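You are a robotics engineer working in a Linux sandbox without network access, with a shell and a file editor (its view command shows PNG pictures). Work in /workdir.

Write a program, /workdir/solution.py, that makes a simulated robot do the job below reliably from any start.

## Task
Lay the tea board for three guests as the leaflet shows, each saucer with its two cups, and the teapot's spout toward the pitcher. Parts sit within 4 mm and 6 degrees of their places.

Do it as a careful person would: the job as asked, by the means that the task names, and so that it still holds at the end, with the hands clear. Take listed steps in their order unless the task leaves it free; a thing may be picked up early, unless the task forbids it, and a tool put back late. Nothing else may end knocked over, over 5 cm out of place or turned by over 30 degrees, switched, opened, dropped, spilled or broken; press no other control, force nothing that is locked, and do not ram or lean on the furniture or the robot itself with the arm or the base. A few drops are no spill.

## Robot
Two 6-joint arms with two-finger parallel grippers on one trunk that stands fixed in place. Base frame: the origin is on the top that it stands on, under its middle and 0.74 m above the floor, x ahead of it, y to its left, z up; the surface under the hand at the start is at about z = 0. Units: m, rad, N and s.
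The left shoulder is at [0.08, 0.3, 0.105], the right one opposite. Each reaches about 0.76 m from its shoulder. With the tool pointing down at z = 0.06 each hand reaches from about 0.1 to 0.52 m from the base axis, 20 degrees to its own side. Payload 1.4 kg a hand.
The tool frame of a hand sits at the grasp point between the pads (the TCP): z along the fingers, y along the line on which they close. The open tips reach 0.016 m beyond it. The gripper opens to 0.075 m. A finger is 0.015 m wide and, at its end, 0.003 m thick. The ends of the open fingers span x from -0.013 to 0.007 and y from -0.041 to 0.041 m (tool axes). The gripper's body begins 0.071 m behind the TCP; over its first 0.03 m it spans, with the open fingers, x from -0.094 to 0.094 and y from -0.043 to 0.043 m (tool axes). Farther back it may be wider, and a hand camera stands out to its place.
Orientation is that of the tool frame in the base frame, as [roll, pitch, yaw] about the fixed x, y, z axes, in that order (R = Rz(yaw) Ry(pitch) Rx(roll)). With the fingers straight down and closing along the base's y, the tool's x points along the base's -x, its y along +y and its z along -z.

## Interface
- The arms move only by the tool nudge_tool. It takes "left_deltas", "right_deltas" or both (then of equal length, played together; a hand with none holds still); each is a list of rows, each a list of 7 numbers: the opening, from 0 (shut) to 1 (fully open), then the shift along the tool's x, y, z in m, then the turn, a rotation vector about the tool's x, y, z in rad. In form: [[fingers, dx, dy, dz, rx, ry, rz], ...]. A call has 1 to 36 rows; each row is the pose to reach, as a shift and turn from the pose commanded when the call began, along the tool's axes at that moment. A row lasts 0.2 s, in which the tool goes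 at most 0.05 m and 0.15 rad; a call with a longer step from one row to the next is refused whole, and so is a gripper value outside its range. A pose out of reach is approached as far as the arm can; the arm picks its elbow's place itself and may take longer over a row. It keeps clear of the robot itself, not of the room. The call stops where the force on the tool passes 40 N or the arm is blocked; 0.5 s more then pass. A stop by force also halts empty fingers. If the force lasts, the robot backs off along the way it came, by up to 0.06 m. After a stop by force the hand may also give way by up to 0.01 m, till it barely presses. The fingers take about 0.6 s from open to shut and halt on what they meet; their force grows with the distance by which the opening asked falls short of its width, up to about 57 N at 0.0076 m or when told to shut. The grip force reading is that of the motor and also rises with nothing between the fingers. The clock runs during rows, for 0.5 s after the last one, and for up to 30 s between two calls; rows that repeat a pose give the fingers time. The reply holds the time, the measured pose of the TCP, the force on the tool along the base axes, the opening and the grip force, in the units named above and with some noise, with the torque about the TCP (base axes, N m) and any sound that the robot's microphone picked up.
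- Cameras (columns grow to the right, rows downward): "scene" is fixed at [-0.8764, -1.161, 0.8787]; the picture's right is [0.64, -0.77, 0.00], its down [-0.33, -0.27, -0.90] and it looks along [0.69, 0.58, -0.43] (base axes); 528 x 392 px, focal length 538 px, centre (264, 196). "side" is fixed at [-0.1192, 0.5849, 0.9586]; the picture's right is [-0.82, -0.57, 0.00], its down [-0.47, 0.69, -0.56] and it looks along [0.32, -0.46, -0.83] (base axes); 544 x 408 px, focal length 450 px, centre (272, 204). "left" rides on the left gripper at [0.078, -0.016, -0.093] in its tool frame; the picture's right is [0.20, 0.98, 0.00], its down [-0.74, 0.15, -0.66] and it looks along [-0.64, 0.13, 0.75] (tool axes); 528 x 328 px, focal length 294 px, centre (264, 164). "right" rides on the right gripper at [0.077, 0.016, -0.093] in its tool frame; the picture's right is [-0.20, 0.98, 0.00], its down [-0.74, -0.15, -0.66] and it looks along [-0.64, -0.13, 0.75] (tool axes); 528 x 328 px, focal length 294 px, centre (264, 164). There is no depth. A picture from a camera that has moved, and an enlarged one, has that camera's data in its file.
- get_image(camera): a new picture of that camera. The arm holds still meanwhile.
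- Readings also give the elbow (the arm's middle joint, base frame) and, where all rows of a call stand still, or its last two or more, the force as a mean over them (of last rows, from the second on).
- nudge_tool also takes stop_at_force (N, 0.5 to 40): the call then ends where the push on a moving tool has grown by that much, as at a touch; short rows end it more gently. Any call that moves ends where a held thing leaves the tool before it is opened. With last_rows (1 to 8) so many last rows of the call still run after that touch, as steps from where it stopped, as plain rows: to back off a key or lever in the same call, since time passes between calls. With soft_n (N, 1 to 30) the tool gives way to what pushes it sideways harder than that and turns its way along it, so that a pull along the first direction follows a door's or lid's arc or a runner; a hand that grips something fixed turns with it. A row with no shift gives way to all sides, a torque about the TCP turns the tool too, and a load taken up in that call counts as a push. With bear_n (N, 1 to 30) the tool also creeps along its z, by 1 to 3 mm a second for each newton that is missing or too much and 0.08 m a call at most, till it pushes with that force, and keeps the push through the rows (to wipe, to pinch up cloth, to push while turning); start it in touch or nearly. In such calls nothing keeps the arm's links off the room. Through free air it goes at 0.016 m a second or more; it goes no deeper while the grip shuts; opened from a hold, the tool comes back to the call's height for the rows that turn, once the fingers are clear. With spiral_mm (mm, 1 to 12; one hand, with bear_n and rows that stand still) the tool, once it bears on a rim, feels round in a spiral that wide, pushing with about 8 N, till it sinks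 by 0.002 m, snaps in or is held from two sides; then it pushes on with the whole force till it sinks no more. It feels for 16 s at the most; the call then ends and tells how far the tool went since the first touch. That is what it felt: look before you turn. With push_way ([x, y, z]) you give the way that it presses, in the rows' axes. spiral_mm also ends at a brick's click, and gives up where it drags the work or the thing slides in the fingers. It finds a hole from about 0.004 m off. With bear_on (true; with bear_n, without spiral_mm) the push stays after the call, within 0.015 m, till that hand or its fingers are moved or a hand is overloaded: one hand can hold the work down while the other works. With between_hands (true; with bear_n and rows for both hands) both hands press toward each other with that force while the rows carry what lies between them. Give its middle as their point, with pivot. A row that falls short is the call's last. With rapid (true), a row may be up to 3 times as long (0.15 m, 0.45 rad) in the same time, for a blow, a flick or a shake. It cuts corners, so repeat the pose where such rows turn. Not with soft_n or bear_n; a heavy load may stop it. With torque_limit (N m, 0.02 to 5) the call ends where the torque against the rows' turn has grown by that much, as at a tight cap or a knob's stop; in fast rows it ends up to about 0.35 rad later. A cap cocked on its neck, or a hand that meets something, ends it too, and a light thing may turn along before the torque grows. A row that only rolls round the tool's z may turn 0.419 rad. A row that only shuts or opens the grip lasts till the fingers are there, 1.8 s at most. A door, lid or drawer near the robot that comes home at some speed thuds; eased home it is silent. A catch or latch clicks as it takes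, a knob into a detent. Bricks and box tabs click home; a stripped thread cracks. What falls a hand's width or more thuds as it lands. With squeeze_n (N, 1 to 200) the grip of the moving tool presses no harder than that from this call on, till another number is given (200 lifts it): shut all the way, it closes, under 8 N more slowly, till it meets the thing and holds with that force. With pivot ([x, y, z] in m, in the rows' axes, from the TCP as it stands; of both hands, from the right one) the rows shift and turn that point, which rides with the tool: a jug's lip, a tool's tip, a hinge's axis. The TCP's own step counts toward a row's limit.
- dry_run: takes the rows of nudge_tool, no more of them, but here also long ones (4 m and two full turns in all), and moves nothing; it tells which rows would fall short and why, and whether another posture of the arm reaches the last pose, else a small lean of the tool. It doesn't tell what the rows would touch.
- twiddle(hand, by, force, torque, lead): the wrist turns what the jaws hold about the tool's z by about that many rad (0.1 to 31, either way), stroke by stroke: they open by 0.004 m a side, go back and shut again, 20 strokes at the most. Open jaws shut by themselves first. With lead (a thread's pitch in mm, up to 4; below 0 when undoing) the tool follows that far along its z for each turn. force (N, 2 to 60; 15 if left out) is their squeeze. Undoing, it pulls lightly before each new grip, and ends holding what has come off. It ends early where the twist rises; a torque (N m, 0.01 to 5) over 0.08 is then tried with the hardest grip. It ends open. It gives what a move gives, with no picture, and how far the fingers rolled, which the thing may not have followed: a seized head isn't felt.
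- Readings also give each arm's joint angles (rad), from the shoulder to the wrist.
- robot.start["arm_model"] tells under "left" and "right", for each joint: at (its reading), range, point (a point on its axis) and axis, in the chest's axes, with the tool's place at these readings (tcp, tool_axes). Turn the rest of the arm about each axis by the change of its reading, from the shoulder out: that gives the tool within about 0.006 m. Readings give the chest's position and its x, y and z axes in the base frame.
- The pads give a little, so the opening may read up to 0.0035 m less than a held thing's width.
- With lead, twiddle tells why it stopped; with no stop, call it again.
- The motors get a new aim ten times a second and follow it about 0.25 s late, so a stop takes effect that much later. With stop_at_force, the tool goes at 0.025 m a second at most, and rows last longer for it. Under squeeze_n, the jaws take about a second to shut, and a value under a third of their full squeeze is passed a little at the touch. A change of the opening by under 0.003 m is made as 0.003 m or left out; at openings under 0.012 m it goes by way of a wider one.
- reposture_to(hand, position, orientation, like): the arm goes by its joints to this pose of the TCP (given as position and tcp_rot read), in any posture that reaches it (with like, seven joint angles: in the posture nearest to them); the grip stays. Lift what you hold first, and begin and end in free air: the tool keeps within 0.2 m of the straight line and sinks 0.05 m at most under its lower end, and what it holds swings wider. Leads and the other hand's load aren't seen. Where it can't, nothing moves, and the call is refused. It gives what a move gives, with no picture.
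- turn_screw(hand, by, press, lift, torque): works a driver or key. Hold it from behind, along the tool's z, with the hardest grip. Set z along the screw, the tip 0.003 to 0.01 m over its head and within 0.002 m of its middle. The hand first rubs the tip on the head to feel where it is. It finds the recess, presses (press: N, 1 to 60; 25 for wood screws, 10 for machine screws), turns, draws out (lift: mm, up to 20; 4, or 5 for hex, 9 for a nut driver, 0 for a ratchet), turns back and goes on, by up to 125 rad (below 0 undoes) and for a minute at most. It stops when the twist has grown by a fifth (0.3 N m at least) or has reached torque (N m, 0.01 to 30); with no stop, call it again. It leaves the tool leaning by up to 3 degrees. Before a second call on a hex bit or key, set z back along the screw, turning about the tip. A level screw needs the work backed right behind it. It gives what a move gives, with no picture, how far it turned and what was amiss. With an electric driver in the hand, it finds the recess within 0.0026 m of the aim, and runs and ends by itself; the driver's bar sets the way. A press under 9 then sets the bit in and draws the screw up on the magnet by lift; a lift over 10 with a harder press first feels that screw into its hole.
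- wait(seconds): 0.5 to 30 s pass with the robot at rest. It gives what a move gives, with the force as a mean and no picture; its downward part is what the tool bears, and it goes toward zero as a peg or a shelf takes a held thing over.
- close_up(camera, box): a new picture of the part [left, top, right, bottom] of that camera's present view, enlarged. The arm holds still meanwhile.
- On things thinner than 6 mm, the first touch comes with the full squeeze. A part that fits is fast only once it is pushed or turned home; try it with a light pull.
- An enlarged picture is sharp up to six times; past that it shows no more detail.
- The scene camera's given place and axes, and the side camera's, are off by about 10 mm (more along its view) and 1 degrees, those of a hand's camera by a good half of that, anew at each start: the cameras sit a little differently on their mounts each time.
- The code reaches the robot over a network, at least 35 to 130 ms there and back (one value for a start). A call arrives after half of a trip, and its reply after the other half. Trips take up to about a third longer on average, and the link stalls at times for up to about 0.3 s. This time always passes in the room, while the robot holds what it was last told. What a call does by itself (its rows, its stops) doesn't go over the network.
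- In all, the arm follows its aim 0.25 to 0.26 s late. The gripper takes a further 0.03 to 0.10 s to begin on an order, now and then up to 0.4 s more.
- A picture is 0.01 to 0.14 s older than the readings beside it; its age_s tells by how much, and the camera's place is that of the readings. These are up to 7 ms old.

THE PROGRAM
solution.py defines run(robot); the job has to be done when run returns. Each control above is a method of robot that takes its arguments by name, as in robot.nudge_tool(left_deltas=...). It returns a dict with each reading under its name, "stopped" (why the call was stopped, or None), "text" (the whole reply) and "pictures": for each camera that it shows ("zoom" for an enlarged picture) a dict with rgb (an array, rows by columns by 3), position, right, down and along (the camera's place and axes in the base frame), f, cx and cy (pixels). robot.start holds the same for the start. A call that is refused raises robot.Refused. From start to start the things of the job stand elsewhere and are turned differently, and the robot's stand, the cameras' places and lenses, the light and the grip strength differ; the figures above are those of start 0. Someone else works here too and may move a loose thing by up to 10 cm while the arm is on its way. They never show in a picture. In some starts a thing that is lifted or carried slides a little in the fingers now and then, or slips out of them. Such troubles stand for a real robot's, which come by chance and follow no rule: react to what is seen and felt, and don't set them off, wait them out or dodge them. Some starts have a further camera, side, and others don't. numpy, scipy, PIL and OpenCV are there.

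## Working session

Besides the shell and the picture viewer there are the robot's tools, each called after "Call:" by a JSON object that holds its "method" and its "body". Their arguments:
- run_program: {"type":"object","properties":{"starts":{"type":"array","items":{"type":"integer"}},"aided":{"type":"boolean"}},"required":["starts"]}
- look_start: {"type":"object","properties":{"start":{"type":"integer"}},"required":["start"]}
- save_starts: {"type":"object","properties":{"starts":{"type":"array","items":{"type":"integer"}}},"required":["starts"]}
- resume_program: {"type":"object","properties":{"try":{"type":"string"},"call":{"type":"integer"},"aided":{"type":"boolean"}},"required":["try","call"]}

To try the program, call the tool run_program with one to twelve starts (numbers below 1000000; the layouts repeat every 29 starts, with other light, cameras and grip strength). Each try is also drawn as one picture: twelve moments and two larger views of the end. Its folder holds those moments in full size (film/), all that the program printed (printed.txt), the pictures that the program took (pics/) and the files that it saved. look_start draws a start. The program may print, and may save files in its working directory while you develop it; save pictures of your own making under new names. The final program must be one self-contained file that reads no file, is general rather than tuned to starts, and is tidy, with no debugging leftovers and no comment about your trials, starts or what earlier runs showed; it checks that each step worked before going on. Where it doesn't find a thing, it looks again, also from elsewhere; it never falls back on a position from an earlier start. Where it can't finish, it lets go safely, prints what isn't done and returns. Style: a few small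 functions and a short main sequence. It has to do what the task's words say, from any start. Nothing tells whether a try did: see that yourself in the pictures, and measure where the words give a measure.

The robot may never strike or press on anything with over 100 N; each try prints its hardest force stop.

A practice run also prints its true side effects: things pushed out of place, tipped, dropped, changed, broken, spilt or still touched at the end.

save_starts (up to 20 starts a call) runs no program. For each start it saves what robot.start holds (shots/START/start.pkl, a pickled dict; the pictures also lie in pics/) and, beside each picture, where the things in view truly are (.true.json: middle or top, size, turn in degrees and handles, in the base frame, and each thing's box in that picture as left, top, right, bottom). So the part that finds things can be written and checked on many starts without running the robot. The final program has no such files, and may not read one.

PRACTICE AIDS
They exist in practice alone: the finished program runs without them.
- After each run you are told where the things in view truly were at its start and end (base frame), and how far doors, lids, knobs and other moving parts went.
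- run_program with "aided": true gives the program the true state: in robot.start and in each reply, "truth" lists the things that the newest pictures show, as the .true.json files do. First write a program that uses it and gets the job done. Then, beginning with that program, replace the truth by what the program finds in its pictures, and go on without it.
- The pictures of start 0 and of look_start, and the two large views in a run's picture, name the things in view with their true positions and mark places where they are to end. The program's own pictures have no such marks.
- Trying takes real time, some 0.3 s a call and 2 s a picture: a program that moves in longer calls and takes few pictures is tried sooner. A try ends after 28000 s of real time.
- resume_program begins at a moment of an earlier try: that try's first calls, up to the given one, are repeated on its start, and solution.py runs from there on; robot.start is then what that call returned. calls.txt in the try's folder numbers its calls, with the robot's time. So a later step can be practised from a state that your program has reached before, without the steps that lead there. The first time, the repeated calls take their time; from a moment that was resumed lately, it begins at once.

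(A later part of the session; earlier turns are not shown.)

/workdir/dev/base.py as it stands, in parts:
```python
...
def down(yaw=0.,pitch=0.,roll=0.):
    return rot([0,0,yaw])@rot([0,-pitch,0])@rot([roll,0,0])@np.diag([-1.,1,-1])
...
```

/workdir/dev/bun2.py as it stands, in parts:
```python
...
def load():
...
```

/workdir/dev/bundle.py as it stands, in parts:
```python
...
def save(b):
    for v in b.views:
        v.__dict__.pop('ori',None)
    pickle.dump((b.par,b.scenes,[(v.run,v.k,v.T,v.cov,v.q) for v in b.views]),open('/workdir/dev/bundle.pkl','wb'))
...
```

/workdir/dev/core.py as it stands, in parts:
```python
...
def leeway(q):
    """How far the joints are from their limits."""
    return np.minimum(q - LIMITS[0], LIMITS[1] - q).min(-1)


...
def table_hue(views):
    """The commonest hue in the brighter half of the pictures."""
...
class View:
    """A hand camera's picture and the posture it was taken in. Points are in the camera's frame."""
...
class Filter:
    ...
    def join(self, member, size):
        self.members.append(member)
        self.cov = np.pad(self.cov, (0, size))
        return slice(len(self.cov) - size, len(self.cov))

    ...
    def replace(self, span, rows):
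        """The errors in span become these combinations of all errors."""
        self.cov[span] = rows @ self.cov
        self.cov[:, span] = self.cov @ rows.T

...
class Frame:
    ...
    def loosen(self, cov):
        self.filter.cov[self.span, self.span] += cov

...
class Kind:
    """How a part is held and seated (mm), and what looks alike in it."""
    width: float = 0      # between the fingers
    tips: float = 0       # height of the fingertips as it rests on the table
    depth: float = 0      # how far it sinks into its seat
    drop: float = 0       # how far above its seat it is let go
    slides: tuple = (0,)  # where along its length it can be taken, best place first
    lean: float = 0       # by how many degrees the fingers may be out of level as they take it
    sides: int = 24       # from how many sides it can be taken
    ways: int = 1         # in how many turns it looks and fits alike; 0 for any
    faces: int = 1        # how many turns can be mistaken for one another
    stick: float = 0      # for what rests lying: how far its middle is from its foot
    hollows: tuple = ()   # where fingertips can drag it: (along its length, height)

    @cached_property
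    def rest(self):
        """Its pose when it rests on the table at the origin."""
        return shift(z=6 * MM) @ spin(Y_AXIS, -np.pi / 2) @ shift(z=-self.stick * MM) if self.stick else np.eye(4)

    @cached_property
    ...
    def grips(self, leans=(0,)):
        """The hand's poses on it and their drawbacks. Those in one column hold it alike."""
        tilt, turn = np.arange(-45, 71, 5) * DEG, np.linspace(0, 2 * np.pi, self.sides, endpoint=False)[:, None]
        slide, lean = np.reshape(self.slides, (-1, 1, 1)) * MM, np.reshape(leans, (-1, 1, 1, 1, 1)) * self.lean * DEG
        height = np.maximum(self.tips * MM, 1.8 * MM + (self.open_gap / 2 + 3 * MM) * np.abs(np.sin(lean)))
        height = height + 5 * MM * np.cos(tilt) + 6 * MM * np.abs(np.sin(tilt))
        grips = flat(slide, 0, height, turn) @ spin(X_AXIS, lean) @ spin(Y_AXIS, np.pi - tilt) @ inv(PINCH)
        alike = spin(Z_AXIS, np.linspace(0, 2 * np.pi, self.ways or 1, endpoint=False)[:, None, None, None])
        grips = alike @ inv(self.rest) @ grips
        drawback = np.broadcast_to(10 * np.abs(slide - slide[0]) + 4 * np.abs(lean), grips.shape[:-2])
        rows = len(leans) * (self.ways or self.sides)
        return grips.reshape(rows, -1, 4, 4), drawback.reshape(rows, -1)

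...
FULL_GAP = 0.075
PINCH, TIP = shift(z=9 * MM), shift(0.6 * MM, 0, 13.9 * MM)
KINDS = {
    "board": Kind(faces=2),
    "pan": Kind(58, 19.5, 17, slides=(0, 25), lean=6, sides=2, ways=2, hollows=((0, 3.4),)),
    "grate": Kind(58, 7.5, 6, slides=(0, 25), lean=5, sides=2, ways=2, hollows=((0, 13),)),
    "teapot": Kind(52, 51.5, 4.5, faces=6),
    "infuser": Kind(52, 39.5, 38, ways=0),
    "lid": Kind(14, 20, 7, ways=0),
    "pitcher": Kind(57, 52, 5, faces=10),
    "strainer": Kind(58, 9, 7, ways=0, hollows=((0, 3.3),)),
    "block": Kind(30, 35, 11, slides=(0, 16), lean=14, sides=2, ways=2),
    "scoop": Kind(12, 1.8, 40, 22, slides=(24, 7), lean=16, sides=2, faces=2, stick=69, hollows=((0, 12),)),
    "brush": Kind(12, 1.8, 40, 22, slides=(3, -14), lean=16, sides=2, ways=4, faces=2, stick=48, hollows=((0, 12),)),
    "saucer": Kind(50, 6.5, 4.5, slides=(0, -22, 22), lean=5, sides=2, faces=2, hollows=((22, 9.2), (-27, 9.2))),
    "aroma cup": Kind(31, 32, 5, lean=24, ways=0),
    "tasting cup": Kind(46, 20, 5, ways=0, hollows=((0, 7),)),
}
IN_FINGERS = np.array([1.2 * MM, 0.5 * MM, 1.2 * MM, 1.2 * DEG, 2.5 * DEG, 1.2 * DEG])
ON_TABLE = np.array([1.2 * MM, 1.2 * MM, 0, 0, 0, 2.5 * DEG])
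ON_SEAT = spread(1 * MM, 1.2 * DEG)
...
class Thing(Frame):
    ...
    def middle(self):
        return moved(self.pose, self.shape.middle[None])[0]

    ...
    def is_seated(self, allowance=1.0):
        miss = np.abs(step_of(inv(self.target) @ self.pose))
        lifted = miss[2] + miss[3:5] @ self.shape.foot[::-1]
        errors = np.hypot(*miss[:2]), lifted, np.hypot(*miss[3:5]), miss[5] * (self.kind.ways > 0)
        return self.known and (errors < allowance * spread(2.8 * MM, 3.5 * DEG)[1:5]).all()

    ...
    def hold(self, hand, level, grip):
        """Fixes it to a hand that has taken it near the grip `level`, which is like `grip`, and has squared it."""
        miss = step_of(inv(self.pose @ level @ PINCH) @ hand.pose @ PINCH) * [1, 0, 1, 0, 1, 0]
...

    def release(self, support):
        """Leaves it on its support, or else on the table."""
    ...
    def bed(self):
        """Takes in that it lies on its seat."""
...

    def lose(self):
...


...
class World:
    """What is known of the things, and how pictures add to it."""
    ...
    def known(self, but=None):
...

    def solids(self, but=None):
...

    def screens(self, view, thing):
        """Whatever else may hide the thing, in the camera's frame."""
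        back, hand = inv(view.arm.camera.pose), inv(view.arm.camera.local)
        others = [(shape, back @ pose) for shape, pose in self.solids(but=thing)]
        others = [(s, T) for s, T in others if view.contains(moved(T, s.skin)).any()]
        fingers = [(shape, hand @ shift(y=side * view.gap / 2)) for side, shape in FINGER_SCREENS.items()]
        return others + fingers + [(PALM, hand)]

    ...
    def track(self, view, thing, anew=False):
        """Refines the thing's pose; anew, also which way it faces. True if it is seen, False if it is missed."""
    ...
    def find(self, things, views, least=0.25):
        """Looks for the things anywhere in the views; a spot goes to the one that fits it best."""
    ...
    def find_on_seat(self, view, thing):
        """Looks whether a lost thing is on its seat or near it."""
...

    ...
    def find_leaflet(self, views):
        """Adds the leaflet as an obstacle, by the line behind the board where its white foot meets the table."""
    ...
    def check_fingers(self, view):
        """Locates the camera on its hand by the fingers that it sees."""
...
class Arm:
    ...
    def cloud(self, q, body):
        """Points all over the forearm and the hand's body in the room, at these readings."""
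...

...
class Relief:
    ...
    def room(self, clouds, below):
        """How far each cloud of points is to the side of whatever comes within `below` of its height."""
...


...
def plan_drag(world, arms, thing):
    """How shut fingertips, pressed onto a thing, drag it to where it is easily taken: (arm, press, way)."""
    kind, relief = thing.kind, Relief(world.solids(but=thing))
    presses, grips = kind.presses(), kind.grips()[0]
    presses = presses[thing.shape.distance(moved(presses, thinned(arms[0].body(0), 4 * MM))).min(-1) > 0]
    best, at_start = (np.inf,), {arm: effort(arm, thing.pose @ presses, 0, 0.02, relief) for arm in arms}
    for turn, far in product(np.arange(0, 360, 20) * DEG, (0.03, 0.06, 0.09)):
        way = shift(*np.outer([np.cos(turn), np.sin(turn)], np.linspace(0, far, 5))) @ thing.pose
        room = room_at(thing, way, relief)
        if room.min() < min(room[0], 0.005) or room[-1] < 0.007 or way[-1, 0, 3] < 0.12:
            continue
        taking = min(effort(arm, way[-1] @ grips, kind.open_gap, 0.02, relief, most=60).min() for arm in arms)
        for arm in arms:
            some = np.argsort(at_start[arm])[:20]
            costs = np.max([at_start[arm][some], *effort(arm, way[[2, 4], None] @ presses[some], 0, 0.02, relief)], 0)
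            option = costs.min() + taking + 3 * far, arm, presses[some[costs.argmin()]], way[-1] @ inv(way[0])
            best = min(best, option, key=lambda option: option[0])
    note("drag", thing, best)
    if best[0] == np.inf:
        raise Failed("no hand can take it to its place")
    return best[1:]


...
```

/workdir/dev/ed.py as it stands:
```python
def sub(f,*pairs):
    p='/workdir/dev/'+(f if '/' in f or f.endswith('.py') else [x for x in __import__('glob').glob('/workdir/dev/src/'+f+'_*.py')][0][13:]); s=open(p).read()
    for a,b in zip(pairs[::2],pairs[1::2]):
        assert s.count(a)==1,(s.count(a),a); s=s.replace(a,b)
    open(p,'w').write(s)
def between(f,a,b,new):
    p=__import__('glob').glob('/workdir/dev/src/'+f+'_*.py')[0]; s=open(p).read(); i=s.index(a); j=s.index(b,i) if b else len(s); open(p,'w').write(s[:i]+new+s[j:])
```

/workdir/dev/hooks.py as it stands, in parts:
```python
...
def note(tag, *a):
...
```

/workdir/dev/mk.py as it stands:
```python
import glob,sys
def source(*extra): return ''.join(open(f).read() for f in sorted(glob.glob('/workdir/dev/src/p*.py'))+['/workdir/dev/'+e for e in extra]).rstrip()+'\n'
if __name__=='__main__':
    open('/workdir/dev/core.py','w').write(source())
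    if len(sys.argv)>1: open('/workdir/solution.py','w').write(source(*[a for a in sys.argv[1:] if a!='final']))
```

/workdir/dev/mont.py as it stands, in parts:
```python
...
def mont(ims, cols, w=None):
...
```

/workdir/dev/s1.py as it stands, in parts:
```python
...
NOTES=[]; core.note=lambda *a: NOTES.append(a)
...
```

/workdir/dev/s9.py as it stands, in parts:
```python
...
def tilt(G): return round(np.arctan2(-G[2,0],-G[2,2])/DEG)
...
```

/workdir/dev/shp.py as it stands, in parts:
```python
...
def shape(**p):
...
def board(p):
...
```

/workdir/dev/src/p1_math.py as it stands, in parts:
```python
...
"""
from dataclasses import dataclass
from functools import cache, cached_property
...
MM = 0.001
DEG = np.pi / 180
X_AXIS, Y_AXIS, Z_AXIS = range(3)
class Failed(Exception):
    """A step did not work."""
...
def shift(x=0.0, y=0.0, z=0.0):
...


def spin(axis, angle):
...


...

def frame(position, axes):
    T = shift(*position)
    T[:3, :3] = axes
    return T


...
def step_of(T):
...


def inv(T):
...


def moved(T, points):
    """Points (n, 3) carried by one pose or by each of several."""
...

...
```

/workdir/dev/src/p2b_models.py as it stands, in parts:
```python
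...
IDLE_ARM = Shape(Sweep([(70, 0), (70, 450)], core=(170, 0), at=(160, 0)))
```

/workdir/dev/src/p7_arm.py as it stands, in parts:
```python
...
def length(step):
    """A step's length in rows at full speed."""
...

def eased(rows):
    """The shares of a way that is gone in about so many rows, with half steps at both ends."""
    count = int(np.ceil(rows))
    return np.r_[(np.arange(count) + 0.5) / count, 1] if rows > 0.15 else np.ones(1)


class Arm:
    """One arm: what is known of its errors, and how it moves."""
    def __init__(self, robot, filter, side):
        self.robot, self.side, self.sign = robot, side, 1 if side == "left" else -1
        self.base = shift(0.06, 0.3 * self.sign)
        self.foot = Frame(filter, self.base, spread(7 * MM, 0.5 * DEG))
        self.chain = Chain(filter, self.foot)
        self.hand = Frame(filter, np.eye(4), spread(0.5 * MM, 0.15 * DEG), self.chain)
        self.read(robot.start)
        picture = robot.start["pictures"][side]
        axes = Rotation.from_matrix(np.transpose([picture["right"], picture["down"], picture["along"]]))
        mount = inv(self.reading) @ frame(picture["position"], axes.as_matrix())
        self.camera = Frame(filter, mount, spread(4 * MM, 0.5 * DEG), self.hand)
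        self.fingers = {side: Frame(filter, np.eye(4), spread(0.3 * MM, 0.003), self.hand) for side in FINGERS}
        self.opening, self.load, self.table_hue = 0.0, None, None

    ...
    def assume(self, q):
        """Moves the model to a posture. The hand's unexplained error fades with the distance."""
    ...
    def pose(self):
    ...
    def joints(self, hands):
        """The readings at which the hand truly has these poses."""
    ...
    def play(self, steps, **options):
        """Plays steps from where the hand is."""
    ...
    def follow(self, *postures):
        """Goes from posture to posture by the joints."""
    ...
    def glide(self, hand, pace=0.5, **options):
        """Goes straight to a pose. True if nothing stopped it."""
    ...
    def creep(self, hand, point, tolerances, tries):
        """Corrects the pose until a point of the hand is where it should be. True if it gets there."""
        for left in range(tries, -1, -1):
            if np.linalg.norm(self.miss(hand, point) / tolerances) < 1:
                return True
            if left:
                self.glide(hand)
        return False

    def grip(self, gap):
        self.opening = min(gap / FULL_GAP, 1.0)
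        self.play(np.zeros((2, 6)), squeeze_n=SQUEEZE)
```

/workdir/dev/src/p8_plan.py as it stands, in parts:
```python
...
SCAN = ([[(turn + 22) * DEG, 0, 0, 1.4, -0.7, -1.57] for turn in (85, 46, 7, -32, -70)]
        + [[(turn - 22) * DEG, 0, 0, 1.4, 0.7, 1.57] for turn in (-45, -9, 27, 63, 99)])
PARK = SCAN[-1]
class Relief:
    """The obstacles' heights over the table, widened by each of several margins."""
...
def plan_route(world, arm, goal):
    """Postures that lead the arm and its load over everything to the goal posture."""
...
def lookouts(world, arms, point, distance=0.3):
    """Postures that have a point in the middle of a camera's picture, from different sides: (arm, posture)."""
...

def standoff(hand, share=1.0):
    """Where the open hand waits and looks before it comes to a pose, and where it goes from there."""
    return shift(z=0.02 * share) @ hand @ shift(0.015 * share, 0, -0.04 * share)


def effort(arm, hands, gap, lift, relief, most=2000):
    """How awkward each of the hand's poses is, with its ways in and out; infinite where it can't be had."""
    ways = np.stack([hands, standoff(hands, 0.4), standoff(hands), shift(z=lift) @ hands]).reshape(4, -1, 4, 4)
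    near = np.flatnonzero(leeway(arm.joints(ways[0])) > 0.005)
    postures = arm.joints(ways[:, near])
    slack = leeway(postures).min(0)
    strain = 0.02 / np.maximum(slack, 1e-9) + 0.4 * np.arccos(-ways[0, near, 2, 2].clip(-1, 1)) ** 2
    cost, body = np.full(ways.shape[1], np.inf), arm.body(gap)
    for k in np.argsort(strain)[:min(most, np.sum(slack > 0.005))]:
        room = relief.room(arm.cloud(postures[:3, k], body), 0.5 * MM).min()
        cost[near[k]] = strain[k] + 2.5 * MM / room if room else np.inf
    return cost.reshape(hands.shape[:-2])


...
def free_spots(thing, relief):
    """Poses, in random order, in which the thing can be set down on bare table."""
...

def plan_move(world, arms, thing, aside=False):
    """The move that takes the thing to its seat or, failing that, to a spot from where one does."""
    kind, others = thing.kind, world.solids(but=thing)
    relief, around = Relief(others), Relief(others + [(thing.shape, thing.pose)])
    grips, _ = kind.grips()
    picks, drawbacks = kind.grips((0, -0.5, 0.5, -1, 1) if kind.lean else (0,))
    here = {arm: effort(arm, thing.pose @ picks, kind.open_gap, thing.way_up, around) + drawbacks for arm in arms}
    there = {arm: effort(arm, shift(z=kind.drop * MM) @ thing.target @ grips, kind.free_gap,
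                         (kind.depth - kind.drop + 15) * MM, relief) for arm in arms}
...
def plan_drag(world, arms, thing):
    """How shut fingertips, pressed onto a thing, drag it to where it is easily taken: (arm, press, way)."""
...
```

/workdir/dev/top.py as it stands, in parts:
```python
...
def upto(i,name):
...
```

```bash
cd /workdir/dev; cat > src/p9_job.py <<'EOF'
# ---------------------------------------------------------------- the job

AIM_TO_TAKE = np.array([2 * MM, 2 * MM, 2 * MM, 2 * DEG, 2 * DEG, 2 * DEG])
AIM_TO_PUT = np.array([0.9 * MM, 0.9 * MM, 2.5 * MM, 1 * DEG, 1 * DEG, 0.8 * DEG])
TRIES_TO_ENTER = np.array([(0, 0), (0, 0), (1, 1), (-1, -1), (1, -1), (-1, 1)]) * MM


def mirrored(arm, posture):
    return np.array(posture) * [arm.sign, 1, 1, 1, arm.sign, arm.sign]


class Job:
    """The steps of the job. One arm works at a time, while the other is parked."""

    def __init__(self, robot):
        self.robot, self.world = robot, World()
        self.arms = [Arm(robot, self.world.filter, side) for side in ("left", "right")]
        self.board, *self.parts = self.world.things.values()
        self.busy = None

    def travel(self, arm, posture):
        """Takes an arm to a posture, with the other one out of its way."""
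        if self.busy not in (None, arm):
            self.park()
        self.busy = arm
        arm.follow(*plan_route(self.world, arm, posture))

    def park(self):
        if self.busy:
            self.travel(self.busy, mirrored(self.busy, PARK))
        self.busy = None

    def look(self, arm, *watched, anew=False):
        """Refines what is near by a new picture. Fails if a watched thing, or one on the table, is not there."""
        view = arm.look()
        for thing in self.world.near(arm.pose[:3, 3], watched):
            missed = self.world.track(view, thing, anew and thing in watched) is False
            if missed and thing.held:
                raise Failed(f"the {thing.name} has shifted in the fingers")
            if missed and (thing in watched or thing.parent is None):
                thing.lose()
                self.world.find([thing], [view], 0.45)
                if not arm.load or thing in watched:
                    raise Failed(f"the {thing.name} is not where it was")

    def survey(self):
        """Sweeps both cameras over the table and finds the board, the leaflet and the parts."""
        world, views = self.world, []
        for arm in self.arms:
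            world.check_fingers(View(arm, self.robot.start["pictures"][arm.side]))
            for posture in SCAN:
                arm.follow(mirrored(arm, posture))
                views.append(arm.look())
            arm.table_hue = table_hue(views[-len(SCAN):])
        world.find([self.board], views)
        if not self.board.known:
            self.search(self.board)
        world.find_leaflet(views)
        for least in (0.55, 0.25):
            world.find([part for part in self.parts if not part.known], views, least)

    def views_of(self, point, sides, distance=0.3):
        """Pictures of a point from several sides, taken as they are asked for."""
        for arm, posture in lookouts(self.world, self.arms, point, distance)[:sides]:
            self.travel(arm, posture)
            yield arm.look()

    def search(self, thing):
        """Looks for a thing round where it last was, then all over the table."""
        world, views = self.world, []
        aims = [((x, y, 0), 1) for y in np.arange(-0.6, 0.7, 0.2) for x in (0.2, 0.4, 0.6)]
        if thing.seen_at is not None:
            aims.insert(0, (thing.seen_at[:3, 3] * [1, 1, 0], 3))
        for view in (view for aim in aims for view in self.views_of(*aim)):
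            views.append(view)
            if self.board.known:
                world.track(view, self.board)
                world.find_on_seat(view, thing)
            if not thing.known:
                world.find([thing], views[-2:], 0.45)
            if thing.known:
                return
        world.find([thing], views)
        if not thing.known:
            raise Failed(f"the {thing.name} is not to be seen")

    def approach(self, arm, thing, pose, gap):
        """Brings the hand to a pose on a thing, and looks at the thing twice on the way."""
        arm.opening = gap / FULL_GAP
        self.travel(arm, arm.joints(standoff(thing.pose @ pose)))
        self.look(arm, thing, anew=True)
        relief = Relief(self.world.solids(but=None if gap else thing))
        off = length(step_of(inv(arm.pose) @ standoff(thing.pose @ pose)))
        if off > 0.7 or effort(arm, thing.pose @ pose, gap, thing.way_up, relief) == np.inf:
            raise Failed(f"the {thing.name} has to be taken in another way")
        if off > 0.15:
            arm.glide(standoff(thing.pose @ pose))
        try:
            arm.glide(standoff(thing.pose @ pose, 0.4))
            self.look(arm, thing)
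            arm.glide(thing.pose @ pose, 0.3)
            arm.creep(thing.pose @ pose, PINCH, AIM_TO_TAKE, 2)
            note("grasp", arm, thing, pose)
            if np.linalg.norm(arm.miss(thing.pose @ pose, PINCH)[:3]) > 4 * MM:
                raise Failed(f"the fingers can't get at the {thing.name}")
        except Failed:
            arm.withdraw()
            raise

    def take(self, thing, move):
        """Picks a thing up."""
        arm, kind, lift = move.arm, thing.kind, thing.way_up
        self.approach(arm, thing, move.pick, kind.open_gap)
        arm.grip(0)
        if abs(arm.gap - (kind.width - 1) * MM) > 5 * MM:
            arm.grip(kind.open_gap)
            arm.withdraw()
            raise Failed(f"the fingers missed the {thing.name}")
        arm.load = thing
        thing.hold(arm.hand, move.level, move.grip)
        arm.glide(shift(z=lift) @ arm.pose)

    def drag(self, thing):
        """Drags a thing over the table to where it can be taken."""
        arm, press, way = plan_drag(self.world, self.arms, thing)
        self.approach(arm, thing, inv(thing.pose) @ shift(z=6 * MM) @ thing.pose @ press, 0)
        hand = shift(z=-2.5 * MM) @ thing.pose @ press
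        arm.glide(hand, 0.2)
        arm.glide(way @ hand, 0.25)
        arm.glide(shift(z=0.02) @ arm.pose)
        thing.local = way @ thing.local
        thing.lose()

    def put(self, arm):
        """Sets the held thing into its seat."""
        thing = arm.load
        rim, drop = thing.kind.depth * MM, thing.kind.drop * MM

        def hand(height, aside=(0, 0)):
            return shift(*aside, height) @ thing.target @ inv(thing.local)

        self.travel(arm, arm.joints(hand(rim + 0.015)))
        thing.loosen(thing.play())
        self.look(arm, thing, thing.support, anew=True)
        if effort(arm, hand(drop), thing.kind.free_gap, 0, Relief(self.world.solids(but=thing)), below=-MM) == np.inf:
            raise Failed(f"the {thing.name} has slid too far in the fingers")
        for aside in TRIES_TO_ENTER:
            arm.glide(hand(rim + 0.004, aside))
            thing.loosen(thing.play() / 4)
            self.look(arm, thing, thing.support)
            arm.creep(hand(rim + 0.003, aside), thing.local, AIM_TO_PUT, 5)
            note("lower", arm, thing, hand(0))
            entry = max(rim - 0.007, drop)
            if arm.lower(hand(entry, aside), thing.local) < 0.55 * (rim - entry):
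                for height in np.linspace(entry, drop, int(np.ceil((entry - drop) / 0.016)) + 1)[1:]:
                    arm.lower(hand(height, aside), thing.local)
                note("release", arm, thing, hand(0))
                return self.let_go(arm, thing.support)
            note("blocked", arm, thing, hand(0))
            arm.glide(shift(z=0.012) @ arm.pose)
        raise Failed(f"the {thing.name} does not go into its seat")

    def put_aside(self, arm, spot):
        """Sets the held thing down on the table."""
        thing = arm.load
        self.travel(arm, arm.joints(shift(z=0.02) @ spot @ inv(thing.local)))
        thing.loosen(thing.play())
        with suppress(Failed):
            self.look(arm, thing)
        arm.glide(shift(z=0.005) @ spot @ inv(thing.local))
        arm.lower(spot @ inv(thing.local), thing.local)
        self.let_go(arm, None)

    def let_go(self, arm, support):
        """Opens the fingers, draws the hand back and looks at what it has set down."""
        thing, arm.load = arm.load, None
        arm.assume(arm.q)
        thing.release(support)
        arm.grip(thing.kind.free_gap)
        arm.withdraw()
        self.look(arm, thing, anew=True)
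        note("placed", arm, thing)

    def free_hand(self):
        """Sets down what a failed step has left in the hand, or takes a shut hand up."""
        arm = self.busy
        if arm and arm.load:
            self.put_aside(arm, nearest_spot(self.world, arm))
        elif arm and arm.opening == 0:
            arm.withdraw()
            arm.grip(FULL_GAP)

    def advance(self, part):
        """Does the next thing that brings a part nearer to its seat."""
        self.free_hand()
        for thing in self.world.things.values():
            if not thing.known:
                self.search(thing)
        if not part.is_seated():
            top = self.world.top_of(part)
            move = plan_move(self.world, self.arms, top, aside=top is not part)
            if move.cost == np.inf:
                return self.drag(top)
            self.take(top, move)
            if move.spot is not None:
                return self.put_aside(move.arm, move.spot)
            self.put(move.arm)
        if part.is_seated():
            part.bed()

    def lay(self, part):
        """Brings a part to its seat, and tries again where a step fails."""
        trouble = "it does not sit right"
        for _ in range(14):
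            try:
                self.advance(part)
            except Failed as failure:
                trouble = failure
                note("trouble", part, trouble)
            if part.placed:
                return
        raise Failed(f"gave up on the {part.name}: {trouble}")

    def inspect(self):
        """Looks over the laid board, and marks the parts that are no longer in their places."""
        seen = {thing: [] for thing in self.world.things.values()}
        for y in (0.09, -0.09):
            for view in self.views_of(moved(self.board.pose, np.array([[0, y, 0.04]]))[0], 2, 0.26):
                for thing in seen:
                    seen[thing].append(self.world.track(view, thing))
        for part in self.parts:
            if False in seen[part] and True not in seen[part]:
                part.lose()
            part.placed = part.is_seated(allowance=1.4)
        note("inspected", self, seen)

    def finish(self):
        """Lets go of anything that is still held, takes the hands clear and tells what is left."""
        with suppress(Failed):
            self.free_hand()
        with suppress(Failed):
            if self.busy and self.busy.load:
                self.busy.glide(shift(z=-0.3) @ self.busy.pose, stop_at_force=12)
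                self.let_go(self.busy, None)
        with suppress(Failed):
            self.park()
        left = [part.name for part in self.parts if not part.placed]
        print("Not in place: " + ", ".join(left) if left else "The tea board is laid.")


def run(robot):
    job = Job(robot)
    try:
        job.survey()
        for _ in range(3):
            for part in job.parts:
                if not part.placed:
                    job.lay(part)
            job.inspect()
            if all(part.placed for part in job.parts):
                break
    except Failed as trouble:
        print("Stopped:", trouble)
    job.finish()
EOF
sed -i '1i\\' src/p9_job.py; sed -i '1d' src/p9_job.py
cat > e2.py <<'EOF'
from ed import *
sub('p1','from dataclasses import','from contextlib import suppress\nfrom dataclasses import')
sub('p6','''    def screens(self''','''    def near(self, point, also):
        """The things worth a look from a point, the largest first."""
        ranges = {thing: np.linalg.norm(thing.middle - point) - thing.shape.radius for thing in self.known()}
        near = [thing for thing in sorted(ranges, key=ranges.get)[:7] if ranges[thing] < 0.2]
        return sorted((thing for thing in ranges if thing in near or thing in also), key=lambda t: -t.shape.radius)

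    def top_of(self, thing):
        """The thing itself if nothing stands on it, else what has to come off first."""
        return next((self.top_of(other) for other in self.known() if other.parent is thing), thing)

    def screens(self''','''        return self.known and (errors <''','''        return self.known and self.parent is self.support and (errors <''')
sub('p7','''    def grip(self''','''    def lower(self, hand, point):
        """Goes down to a pose and a little beyond. Returns how far above it a point of the hand has stopped."""
        self.glide(shift(z=-1.5 * MM) @ hand, 0.2)
        miss = self.miss(hand, point)
        if miss[2] > 1.5 * MM and np.hypot(*miss[:2]) < 3 * MM:
            self.glide(shift(z=-3 * MM) @ self.pose)
        return self.miss(hand, point)[2]

    def withdraw(self):
        self.glide(standoff(self.pose))

    def grip(self''','''def eased(''','''def standoff(hand, share=1.0):
    """Where the open hand waits and looks before it comes to a pose, and where it goes from there."""
    return shift(z=0.02 * share) @ hand @ shift(0.015 * share, 0, -0.04 * share)


def eased(''','''        """Corrects the pose until a point of the hand is where it should be. True if it gets there."""
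        for left in range(tries, -1, -1):
            if np.linalg.norm(self.miss(hand, point) / tolerances) < 1:
                return True
            if left:
                self.glide(hand)
        return False
''','''        """Corrects the pose until a point of the hand is where it should be."""
        for _ in range(tries):
            if np.linalg.norm(self.miss(hand, point) / tolerances) > 1:
                self.glide(hand)
''','self.opening, self.load, self.table_hue = 0.0, None, None','self.opening, self.load, self.table_hue = 1.0, None, None')
between('p8','def standoff(','def effort(','')
sub('p8','relief, most=2000):','relief, most=2000, below=0.5 * MM):','body), 0.5 * MM).min()','body), below).min()',
'''def plan_move(''','''def nearest_spot(world, arm):
    """A spot on the table where an arm can easily set down what it holds."""
    thing, relief = arm.load, Relief(world.solids(but=arm.load))
    spots = free_spots(thing, relief)
    costs = effort(arm, spots @ inv(thing.local), thing.kind.free_gap, 0.02, relief, most=300)
    if not np.isfinite(costs).any():
        raise Failed(f"there is no room for the {thing.name}")
    return spots[np.argmin(costs + 2 * np.linalg.norm(spots[:, :3, 3] - thing.middle, axis=1))]


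def plan_move(''')
EOF
python e2.py; grep -n "opening" src/p7_arm.py; grep -n "opening\|deltas" probe_scan.py | head -5; tail -c 50 src/p8_plan.py | od -c | tail -3
```

```text
38:        self.opening, self.load, self.table_hue = 1.0, None, None
86:        rows = [[self.opening, *step] for step in (*lead, *steps)]
138:        self.opening = min(gap / FULL_GAP, 1.0)
7:        self.aim, self.opening = self.reading, 0.0
18:            rows = [[self.opening, *step_of(inv(self.aim) @ P)] for P in T[k:k + 20]]
19:            r = self.robot.nudge_tool(**{self.side + "_deltas": rows + rows[-1:]})
39:        A.opening = 1.0; A.go(np.array([q[0], 0, 0, 1.2, 0, 0])); A.go(np.clip(q, *LIMITS)); p = shot(A, "leaflet")
0000040   r   e   t   u   r   n       b   e   s   t   [   1   :   ]  \n
0000060  \n  \n
0000062
```

```bash
cd /workdir/dev; python - <<'EOF'
from ed import *
sub('p7','self.opening, self.load, self.table_hue = 1.0, None, None','self.opening, self.load, self.table_hue = 0.0, None, None')
sub('p9','''            arm.table_hue = table_hue(views[-len(SCAN):])
''','''            arm.opening, arm.table_hue = 1.0, table_hue(views[-len(SCAN):])
''')
EOF
python mk.py; cat > s10.py <<'EOF'
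from s9 import *
def go(W,A,q,out,tag):
    NOTES.clear(); t0=time.time()
    try: r=plan_route(W,A,q); m=NOTES[-1][3]; L=np.abs(np.diff(np.vstack([A.q,r]),axis=0)).max(1).sum(); ST.append((L,len(r),time.time()-t0))
    except Failed: out.append('!route:'+tag); m=1
    if m<0.012: out.append(f'tight:{tag}')
    A.q=q
for i in map(int,sys.argv[1:]):
    W,arms=world(i); t0=time.time(); out=[]; ST=[]; busy=None
    for A in arms: A.q=mirrored(A,PARK); A.gap=.075
    for t in list(W.things.values())[1:]:
        for k in range(4):
            if not t.known: break
            m=plan_move(W,arms,t); r=min(np.linalg.norm((t.pose-A.base)[:2,3]) for A in arms)
            if m.cost==np.inf:
                try: A,p,way=plan_drag(W,arms,t); out.append(f'DRAG {t.name} {A.side[0]} {NOTES[-1][2][0]:.1f} tilt {np.arccos(-(t.pose@p)[2,2])/DEG:.0f} {way[:2,3]*1e3}'); t.local=way@t.local; continue
                except Failed: out.append(f'!{t.name}(r={r:.2f})'); break
            if m.spot is not None or m.cost>2.2 or len(sys.argv)==2: out.append(f"{short(t.name)}{'>' if m.spot is not None else ':'}{m.arm.side[0]}{m.cost:.1f}/{tilt(t.pose@m.pick)},{tilt((t.target if m.spot is None else m.spot)@m.grip)}")
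            A=m.arm
            if busy not in (None,A): go(W,busy,mirrored(busy,PARK),out,'park')
            busy=A; A.gap=t.kind.open_gap; go(W,A,A.joints(standoff(t.pose@m.pick)),out,'to '+t.name)
            A.q=A.joints(shift(z=t.way_up)@t.pose@m.pick); A.gap=t.kind.width*MM; A.load=t; t.local=inv(m.grip); end=t.target if m.spot is None else m.spot
            go(W,A,A.joints(shift(z=(t.kind.depth*(m.spot is None)+15)*MM)@end@m.grip),out,'with '+t.name)
            A.load=None; A.gap=t.kind.free_gap; A.q=A.joints(standoff(shift(z=t.kind.drop*MM*(m.spot is None))@end@m.grip)); t.local=end
            if m.spot is None: break
        t.local,t.known=t.target,True
    ST=np.array(ST); print(i,round(time.time()-t0),'s',ST.mean(0),ST.max(0),' '.join(out),flush=True)
EOF
cat >> s9.py <<'EOF'
def short(n): return "".join(w[0] for w in n.split()) if " " in n else n
EOF
export OMP_NUM_THREADS=1 OPENBLAS_NUM_THREADS=1; (python s10.py 3 5 0 > o1.txt 2>&1 &) ; python s10.py 4 7 1 > o2.txt 2>&1; sleep 20; cat o1.txt o2.txt
```

```text
3 28 s [2.05 2.26 0.43] [3.86 4.   0.96] grate>r1.8/15,15 scoop:l2.9/-10,80 brush>l2.9/0,0 DRAG white saucer l 0.6 tilt 10 [-45.96  38.57]
Traceback (most recent call last):
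  File "/workdir/dev/s10.py", line 16, in <module>
    try: A,p,way=plan_drag(W,arms,t); out.append(f'DRAG {t.name} {A.side[0]} {NOTES[-1][2][0]:.1f} tilt {np.arccos(-(t.pose@p)[2,2])/DEG:.0f} {way[:2,3]*1e3}'); t.local=way@t.local; continue
                 ~~~~~~~~~^^^^^^^^^^
  File "/workdir/dev/core.py", line 1479, in plan_drag
    option = costs.min() + taking + 3 * far, arm, presses[some[costs.argmin()]], way[-1] @ inv(way[0])
             ~~~~~~~~~^^
ValueError: zero-size array to reduction operation minimum which has no identity
```

```bash
cd /workdir/dev; export OMP_NUM_THREADS=1 OPENBLAS_NUM_THREADS=1; cat o1.txt; cat > t12.py <<'EOF'
from top import *
W,arms,t=upto(4,'blue aroma cup'); print(t.pose[:3,3]); A=arms[0]; rel=Relief(W.solids())
for tips in (37,32,26):
  for lean in (0,12,24,36):
    k=Kind(31,tips,5,lean=lean,ways=0); G,_=k.grips((-1,1)); H=t.pose@G; lw=leeway(A.joints(H)); c=effort(A,H,k.open_gap,.015,rel)
    i=np.unravel_index(lw.argmax(),lw.shape); print(tips,lean,'reach',(lw>0.005).sum(),'ok',np.isfinite(c).sum(),c.min(),'min tilt',min([np.arccos(-h[2,2])/DEG for h in H[lw>0.005]]+[99]))
R=[]
for i in range(29):
    W,arms=world(i)
    for t in list(W.things.values())[1:]:
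        if t.known: R.append((round(float(min(np.linalg.norm(t.middle[:2]-A.foot.pose[:2,3]) for A in arms)),3),i,t.name))
print(sorted(R)[::-1][:25])
EOF
python t12.py; python top.py 4:blue_aroma_cup
```

```text
3 28 s [2.05 2.26 0.43] [3.86 4.   0.96] grate>r1.8/15,15 scoop:l2.9/-10,80 brush>l2.9/0,0 DRAG white saucer l 0.6 tilt 10 [-45.96  38.57]
[ 0.6   0.78 -0.  ]
37 0 reach 10 ok 0 inf min tilt 64.99360545596882
37 12 reach 13 ok 2 1.6594042687689552 min tilt 65.57610855471201
37 24 reach 17 ok 1 1.6503084786561908 min tilt 62.81455467752527
37 36 reach 27 ok 0 inf min tilt 62.34599480179597
32 0 reach 12 ok 0 inf min tilt 64.99360545596882
32 12 reach 13 ok 0 inf min tilt 65.57610855471201
32 24 reach 18 ok 0 inf min tilt 62.81455467752527
32 36 reach 28 ok 0 inf min tilt 62.34599480179597
26 0 reach 12 ok 0 inf min tilt 64.99360545596882
26 12 reach 13 ok 0 inf min tilt 65.57610855471201
26 24 reach 19 ok 0 inf min tilt 62.81455467752527
26 36 reach 29 ok 0 inf min tilt 62.34599480179597
[(0.725, 4, 'blue aroma cup'), (0.673, 6, 'pitcher'), (0.666, 10, 'green saucer'), (0.66, 22, 'strainer'), (0.657, 23, 'white tasting cup'), (0.651, 9, 'strainer'), (0.647, 26, 'blue aroma cup'), (0.641, 3, 'green tasting cup'), (0.637, 9, 'blue tasting cup'), (0.631, 3, 'blue tasting cup'), (0.628, 7, 'strainer'), (0.626, 25, 'strainer'), (0.623, 10, 'green aroma cup'), (0.619, 1, 'white aroma cup'), (0.617, 5, 'white saucer'), (0.616, 4, 'pitcher'), (0.616, 4, 'green aroma cup'), (0.613, 13, 'white aroma cup'), (0.608, 7, 'lid'), (0.606, 17, 'pitcher'), (0.603, 2, 'infuser'), (0.601, 11, 'white saucer'), (0.6, 13, 'green aroma cup'), (0.6, 12, 'teapot'), (0.599, 9, 'green tasting cup')]
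4:blue_aroma_cup [0.6  0.78] 0.24912781642166992
```

```bash
cd /workdir/dev; export OMP_NUM_THREADS=1 OPENBLAS_NUM_THREADS=1; cat o1.txt; python - <<'EOF'
from s9 import *
W,arms=world(4); s=load(4); ims=[]
for c in ('scene','side'):
    if c not in s['pictures']: continue
    p=s['pictures'][c]; im=cv2.resize((255*(p['rgb']/255)**.7).astype('u1'),None,fx=1.6,fy=1.6,interpolation=cv2.INTER_CUBIC)
    for t in W.known():
        d=t.middle-p['position']; u=np.array([p['cx']+p['f']*(d@p['right'])/(d@p['along']),p['cy']+p['f']*(d@p['down'])/(d@p['along'])])*1.6
        cv2.putText(im,short(t.name),tuple(u.astype(int).tolist()),0,.45,(255,0,255),1)
    ims.append(im)
Image.fromarray(mont(ims,1)).save('a.png')
EOF
```

```text
3 28 s [2.05 2.26 0.43] [3.86 4.   0.96] grate>r1.8/15,15 scoop:l2.9/-10,80 brush>l2.9/0,0 DRAG white saucer l 0.6 tilt 10 [-45.96  38.57]
5 28 s [1.94 2.27 0.42] [3.31 4.   0.85] block>r1.8/15,15 brush>r3.3/25,25 brush:r2.3/-10,80 DRAG white saucer l 0.9 tilt 36 [-84.57  30.78]
```

View /workdir/dev/a.png

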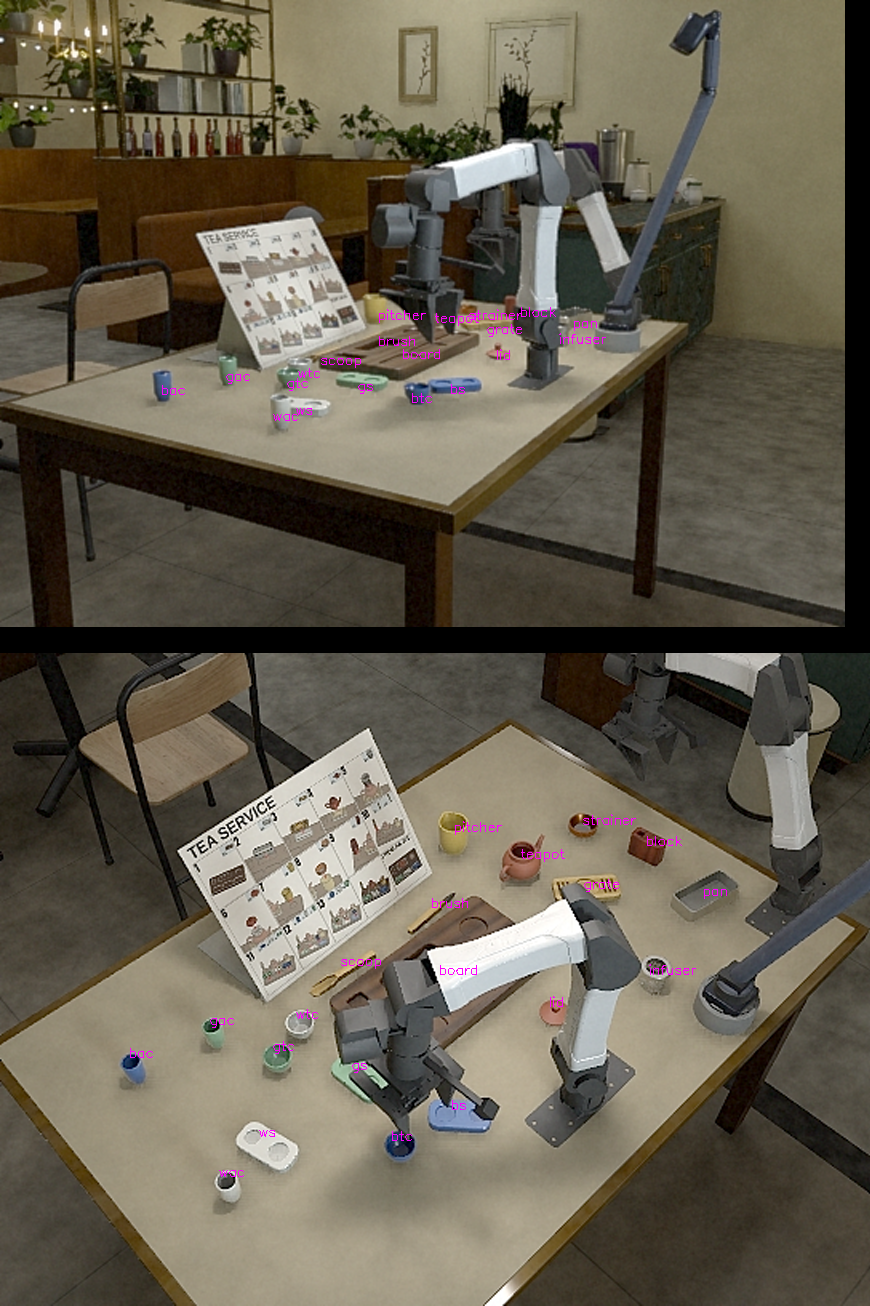

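```bash
cd /workdir/dev; export OMP_NUM_THREADS=1 OPENBLAS_NUM_THREADS=1; python - <<'EOF'
from ed import *
sub('p6','''    tips: float = 0       # height of the fingertips as it rests on the table
''','','''    slides: tuple = (0,)  # where along its length it can be taken, best place first
''','''    holds: tuple = ()     # where the fingertips take it as it rests, best first: (along its length, height)
''','''        slide, lean = np.reshape(self.slides, (-1, 1, 1)) * MM, np.reshape(leans, (-1, 1, 1, 1, 1)) * self.lean * DEG
        height = np.maximum(self.tips * MM, 1.8 * MM + (self.open_gap / 2 + 3 * MM) * np.abs(np.sin(lean)))
''','''        slide, tips = np.transpose(self.holds)[..., None, None] * MM
        lean = np.reshape(leans, (-1, 1, 1, 1, 1)) * self.lean * DEG
        height = np.maximum(tips, 1.8 * MM + (self.open_gap / 2 + 3 * MM) * np.abs(np.sin(lean)))
''','''        drawback = np.broadcast_to(10 * np.abs(slide - slide[0]) + 4 * np.abs(lean), grips.shape[:-2])
''','''        drawback = 10 * np.abs(slide - slide[0]) + 0.6 * (tips > tips[0]) + 4 * np.abs(lean)
''','drawback.reshape(rows, -1)','np.broadcast_to(drawback, grips.shape[:-2]).reshape(rows, -1)',
'''    drop: float = 0       # how far above its seat it is let go
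''','','''    stick: float = 0 ''','''    drop: float = 0       # how far above its seat it is let go
    stick: float = 0 ''')
between('p6','KINDS = {','IN_FINGERS','''KINDS = {
    "board": Kind(faces=2),
    "pan": Kind(58, 17, ((0, 19.5), (25, 19.5)), lean=6, sides=2, ways=2, hollows=((0, 3.4),)),
    "grate": Kind(58, 6, ((0, 7.5), (25, 7.5)), lean=5, sides=2, ways=2, hollows=((0, 13),)),
    "teapot": Kind(52, 4.5, ((0, 51.5), (0, 55)), faces=6),
    "infuser": Kind(52, 38, ((0, 39.5), (0, 42)), ways=0),
    "lid": Kind(14, 7, ((0, 20), (0, 24)), ways=0),
    "pitcher": Kind(57, 5, ((0, 52), (0, 59)), faces=10),
    "strainer": Kind(58, 7, ((0, 9), (0, 13)), ways=0, hollows=((0, 3.3),)),
    "block": Kind(30, 11, ((0, 35), (16, 35), (0, 43)), lean=14, sides=2, ways=2),
    "scoop": Kind(12, 40, ((24, 0), (7, 0)), lean=16, sides=2, faces=2, drop=22, stick=69, hollows=((0, 12),)),
    "brush": Kind(12, 40, ((3, 0), (-14, 0)), lean=16, sides=2, ways=4, faces=2, drop=22, stick=48, hollows=((0, 12),)),
    "saucer": Kind(50, 4.5, ((0, 6.5), (-22, 6.5), (22, 6.5)), lean=5, sides=2, faces=2,
                   hollows=((22, 9.2), (-27, 9.2))),
    "aroma cup": Kind(31, 5, ((0, 37), (0, 44)), lean=10, ways=0),
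    "tasting cup": Kind(46, 5, ((0, 20), (0, 24)), ways=0, hollows=((0, 7),)),
}
''')
sub('p8','''    presses, grips = kind.presses(), kind.grips()[0]
''','''    if not kind.hollows:
        raise Failed("no hand can take it to its place")
    presses, grips = kind.presses(), kind.grips()[0]
''','''        raise Failed("no hand can take it to its place")
    return best[1:]''','''        raise Failed("no hand can take it or drag it")
    return best[1:]''')
EOF
python mk.py; (python s10.py 4 7 2 6 8 9 10 11 12 13 14 15 16 > o1.txt 2>&1 &) ; python s10.py 0 1 17 18 19 20 21 22 23 24 25 26 27 28 > o2.txt 2>&1; cat o1.txt o2.txt
```

```text
4 26 s [1.84 2.27 0.45] [3.35 4.   1.06] pitcher>l2.3/45,45 block:l2.6/35,35 scoop:l3.0/-10,80 brush:l3.1/-15,75 bac:l2.7/65,65
7 32 s [1.91 2.21 0.42] [3.48 4.   0.73] DRAG strainer r 1.0 tilt 42 [-45.96 -38.57] scoop>l3.2/40,40 brush:r3.0/-20,70 !route:with blue aroma cup
2 28 s [1.71 2.3  0.42] [3.5  4.   0.75] brush>r3.4/40,40 brush:r2.3/-10,80
6 30 s [1.88 2.18 0.45] [3.5  4.   0.98] scoop:l2.6/-25,65 !route:with white tasting cup
8 32 s [1.94 2.29 0.45] [3.38 4.   0.85] gs>l1.8/5,5 bs>l1.8/5,5
9 29 s [1.75 2.21 0.46] [3.43 3.   1.08] scoop:l2.4/-35,55 brush>l3.2/-10,-10
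10 32 s [1.93 2.34 0.51] [3.95 3.   1.08] scoop>l3.6/-15,-15 brush>l3.0/-10,-10 gs>l3.5/50,50
11 30 s [1.99 2.26 0.46] [3.26 3.   0.84] scoop>r3.6/10,10 !route:with white tasting cup
12 31 s [1.83 2.33 0.47] [3.42 4.   0.99] scoop:r2.3/-10,80 ws>l1.8/0,0
13 29 s [1.79 2.3  0.46] [3.14 3.   0.95] block>r1.8/15,15 brush>l3.0/20,20
14 29 s [1.88 2.24 0.43] [3.26 3.   0.9 ] scoop>l3.8/35,35
15 31 s [1.87 2.18 0.42] [3.5  4.   0.77] block>r2.8/10,10 scoop:l2.6/-25,65 brush>l2.9/-20,-20 bs>r2.0/30,30 !route:with blue saucer
16 32 s [1.69 2.15 0.45] [3.62 4.   1.2 ] block>r2.5/-15,-15 brush:r2.7/-20,70 ws>l2.4/-30,-30
0 31 s [1.84 2.49 0.5 ] [3.37 4.   1.33] pitcher>r2.2/35,35 scoop>r3.3/35,35 brush:r2.8/-20,70
1 35 s [1.89 2.35 0.48] [3.25 4.   1.15] scoop>r3.0/35,35 ws>r2.4/0,0 !route:with blue tasting cup
17 30 s [1.95 2.2  0.46] [3.81 4.   0.98] scoop:r2.4/-25,65
18 36 s [1.97 2.29 0.52] [3.72 3.   2.57] grate>r1.8/5,5 pitcher>r2.5/-45,-45 ws>l1.7/5,5 bs:l2.3/5,5
19 34 s [1.86 2.21 0.48] [4.32 4.   1.07] teapot>r2.1/10,10 brush>r3.4/25,25 brush:r2.3/-10,80 ws:l2.2/-5,-5
20 41 s [1.86 2.23 0.51] [4.24 4.   1.28] !route:to block !route:with block scoop:l2.6/-25,65 brush>l3.0/25,25 bs>l2.4/-25,-25
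21 32 s [2.02 2.31 0.53] [4.81 4.   1.54] brush>l2.8/-5,-5
22 31 s [1.78 2.27 0.46] [3.37 3.   0.78] scoop>r3.0/-15,-15 !route:with blue tasting cup
23 28 s [1.8  2.3  0.44] [3.37 4.   0.92] scoop:l2.5/-25,65 brush>l3.6/-10,-10
24 30 s [1.8  2.16 0.46] [3.26 3.   0.94] scoop:l2.3/-35,55 brush>l2.9/10,10
25 31 s [1.95 2.33 0.42] [3.45 4.   0.98] scoop>l3.0/30,30 ws>l2.3/10,10
26 31 s [1.8  2.28 0.46] [3.48 3.   0.84] block>r1.8/5,5 brush>l3.4/25,25
27 31 s [1.86 2.26 0.45] [3.53 4.   0.92] block>r2.1/5,5 bs>l1.9/0,0
28 32 s [1.87 2.16 0.43] [3.32 3.   0.8 ] teapot>r2.0/15,15 brush>r3.3/25,25 brush:r2.3/-10,80
```

```bash
cd /workdir/dev; export OMP_NUM_THREADS=1 OPENBLAS_NUM_THREADS=1; cat > t13.py <<'EOF'
from top import *
ims=[]
for a in sys.argv[1:]:
    i,n=a.split(':'); W,arms,t=upto(int(i),n.replace('_',' ')); m=plan_move(W,arms,t); A=m.arm
    q0=A.joints(shift(z=t.way_up)@t.pose@m.pick); A.gap=t.kind.width*MM; A.load=t; t.local=inv(m.grip); end=t.target if m.spot is None else m.spot
    q1=A.joints(shift(z=(t.kind.depth*(m.spot is None)+15)*MM)@end@m.grip)
    body=np.vstack([A.body(A.gap),moved(t.local,t.shape.skin)]); other=(IDLE_ARM, shift(0.06, -0.3 * A.sign) @ spin(Z_AXIS, -A.sign * PARK[0])); rel=Relief(W.solids(but=t)+[other])
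    print(a,A.side,q0,q1,[rel.room(A.cloud(q,body),0) for q in (q0,q1)])
    t.known=False; W.fixtures.append(other); ims.append(top(W,t,[A.cloud(q,body) for q in (q0,q1)],a))
Image.fromarray(mont(ims,2)).save('a.png')
EOF
python t13.py 7:blue_aroma_cup 6:white_tasting_cup 20:block 1:blue_tasting_cup
```

```text
7:blue_aroma_cup right [ 1.33  0.89 -0.76  0.95  0.12 -0.13] [ 0.05 -0.37  0.69  0.75 -0.03  0.12] [np.float64(0.0), np.float64(0.02)]
6:white_tasting_cup right [ 1.39  0.83 -0.61  0.84  0.35 -0.66] [ 0.5  -0.08  0.49  0.79  0.48 -1.02] [np.float64(0.0), np.float64(0.0075)]
20:block left [-1.51  0.82 -0.65  1.27  0.49 -1.17] [-0.18  0.07  0.37  0.66  0.08 -0.13] [np.float64(0.0), np.float64(0.02)]
1:blue_tasting_cup left [-0.33  0.37  0.19  0.49  0.3  -0.55] [-1.1   0.96 -0.94  0.94 -0.15  0.13] [np.float64(0.02), np.float64(0.005)]
```

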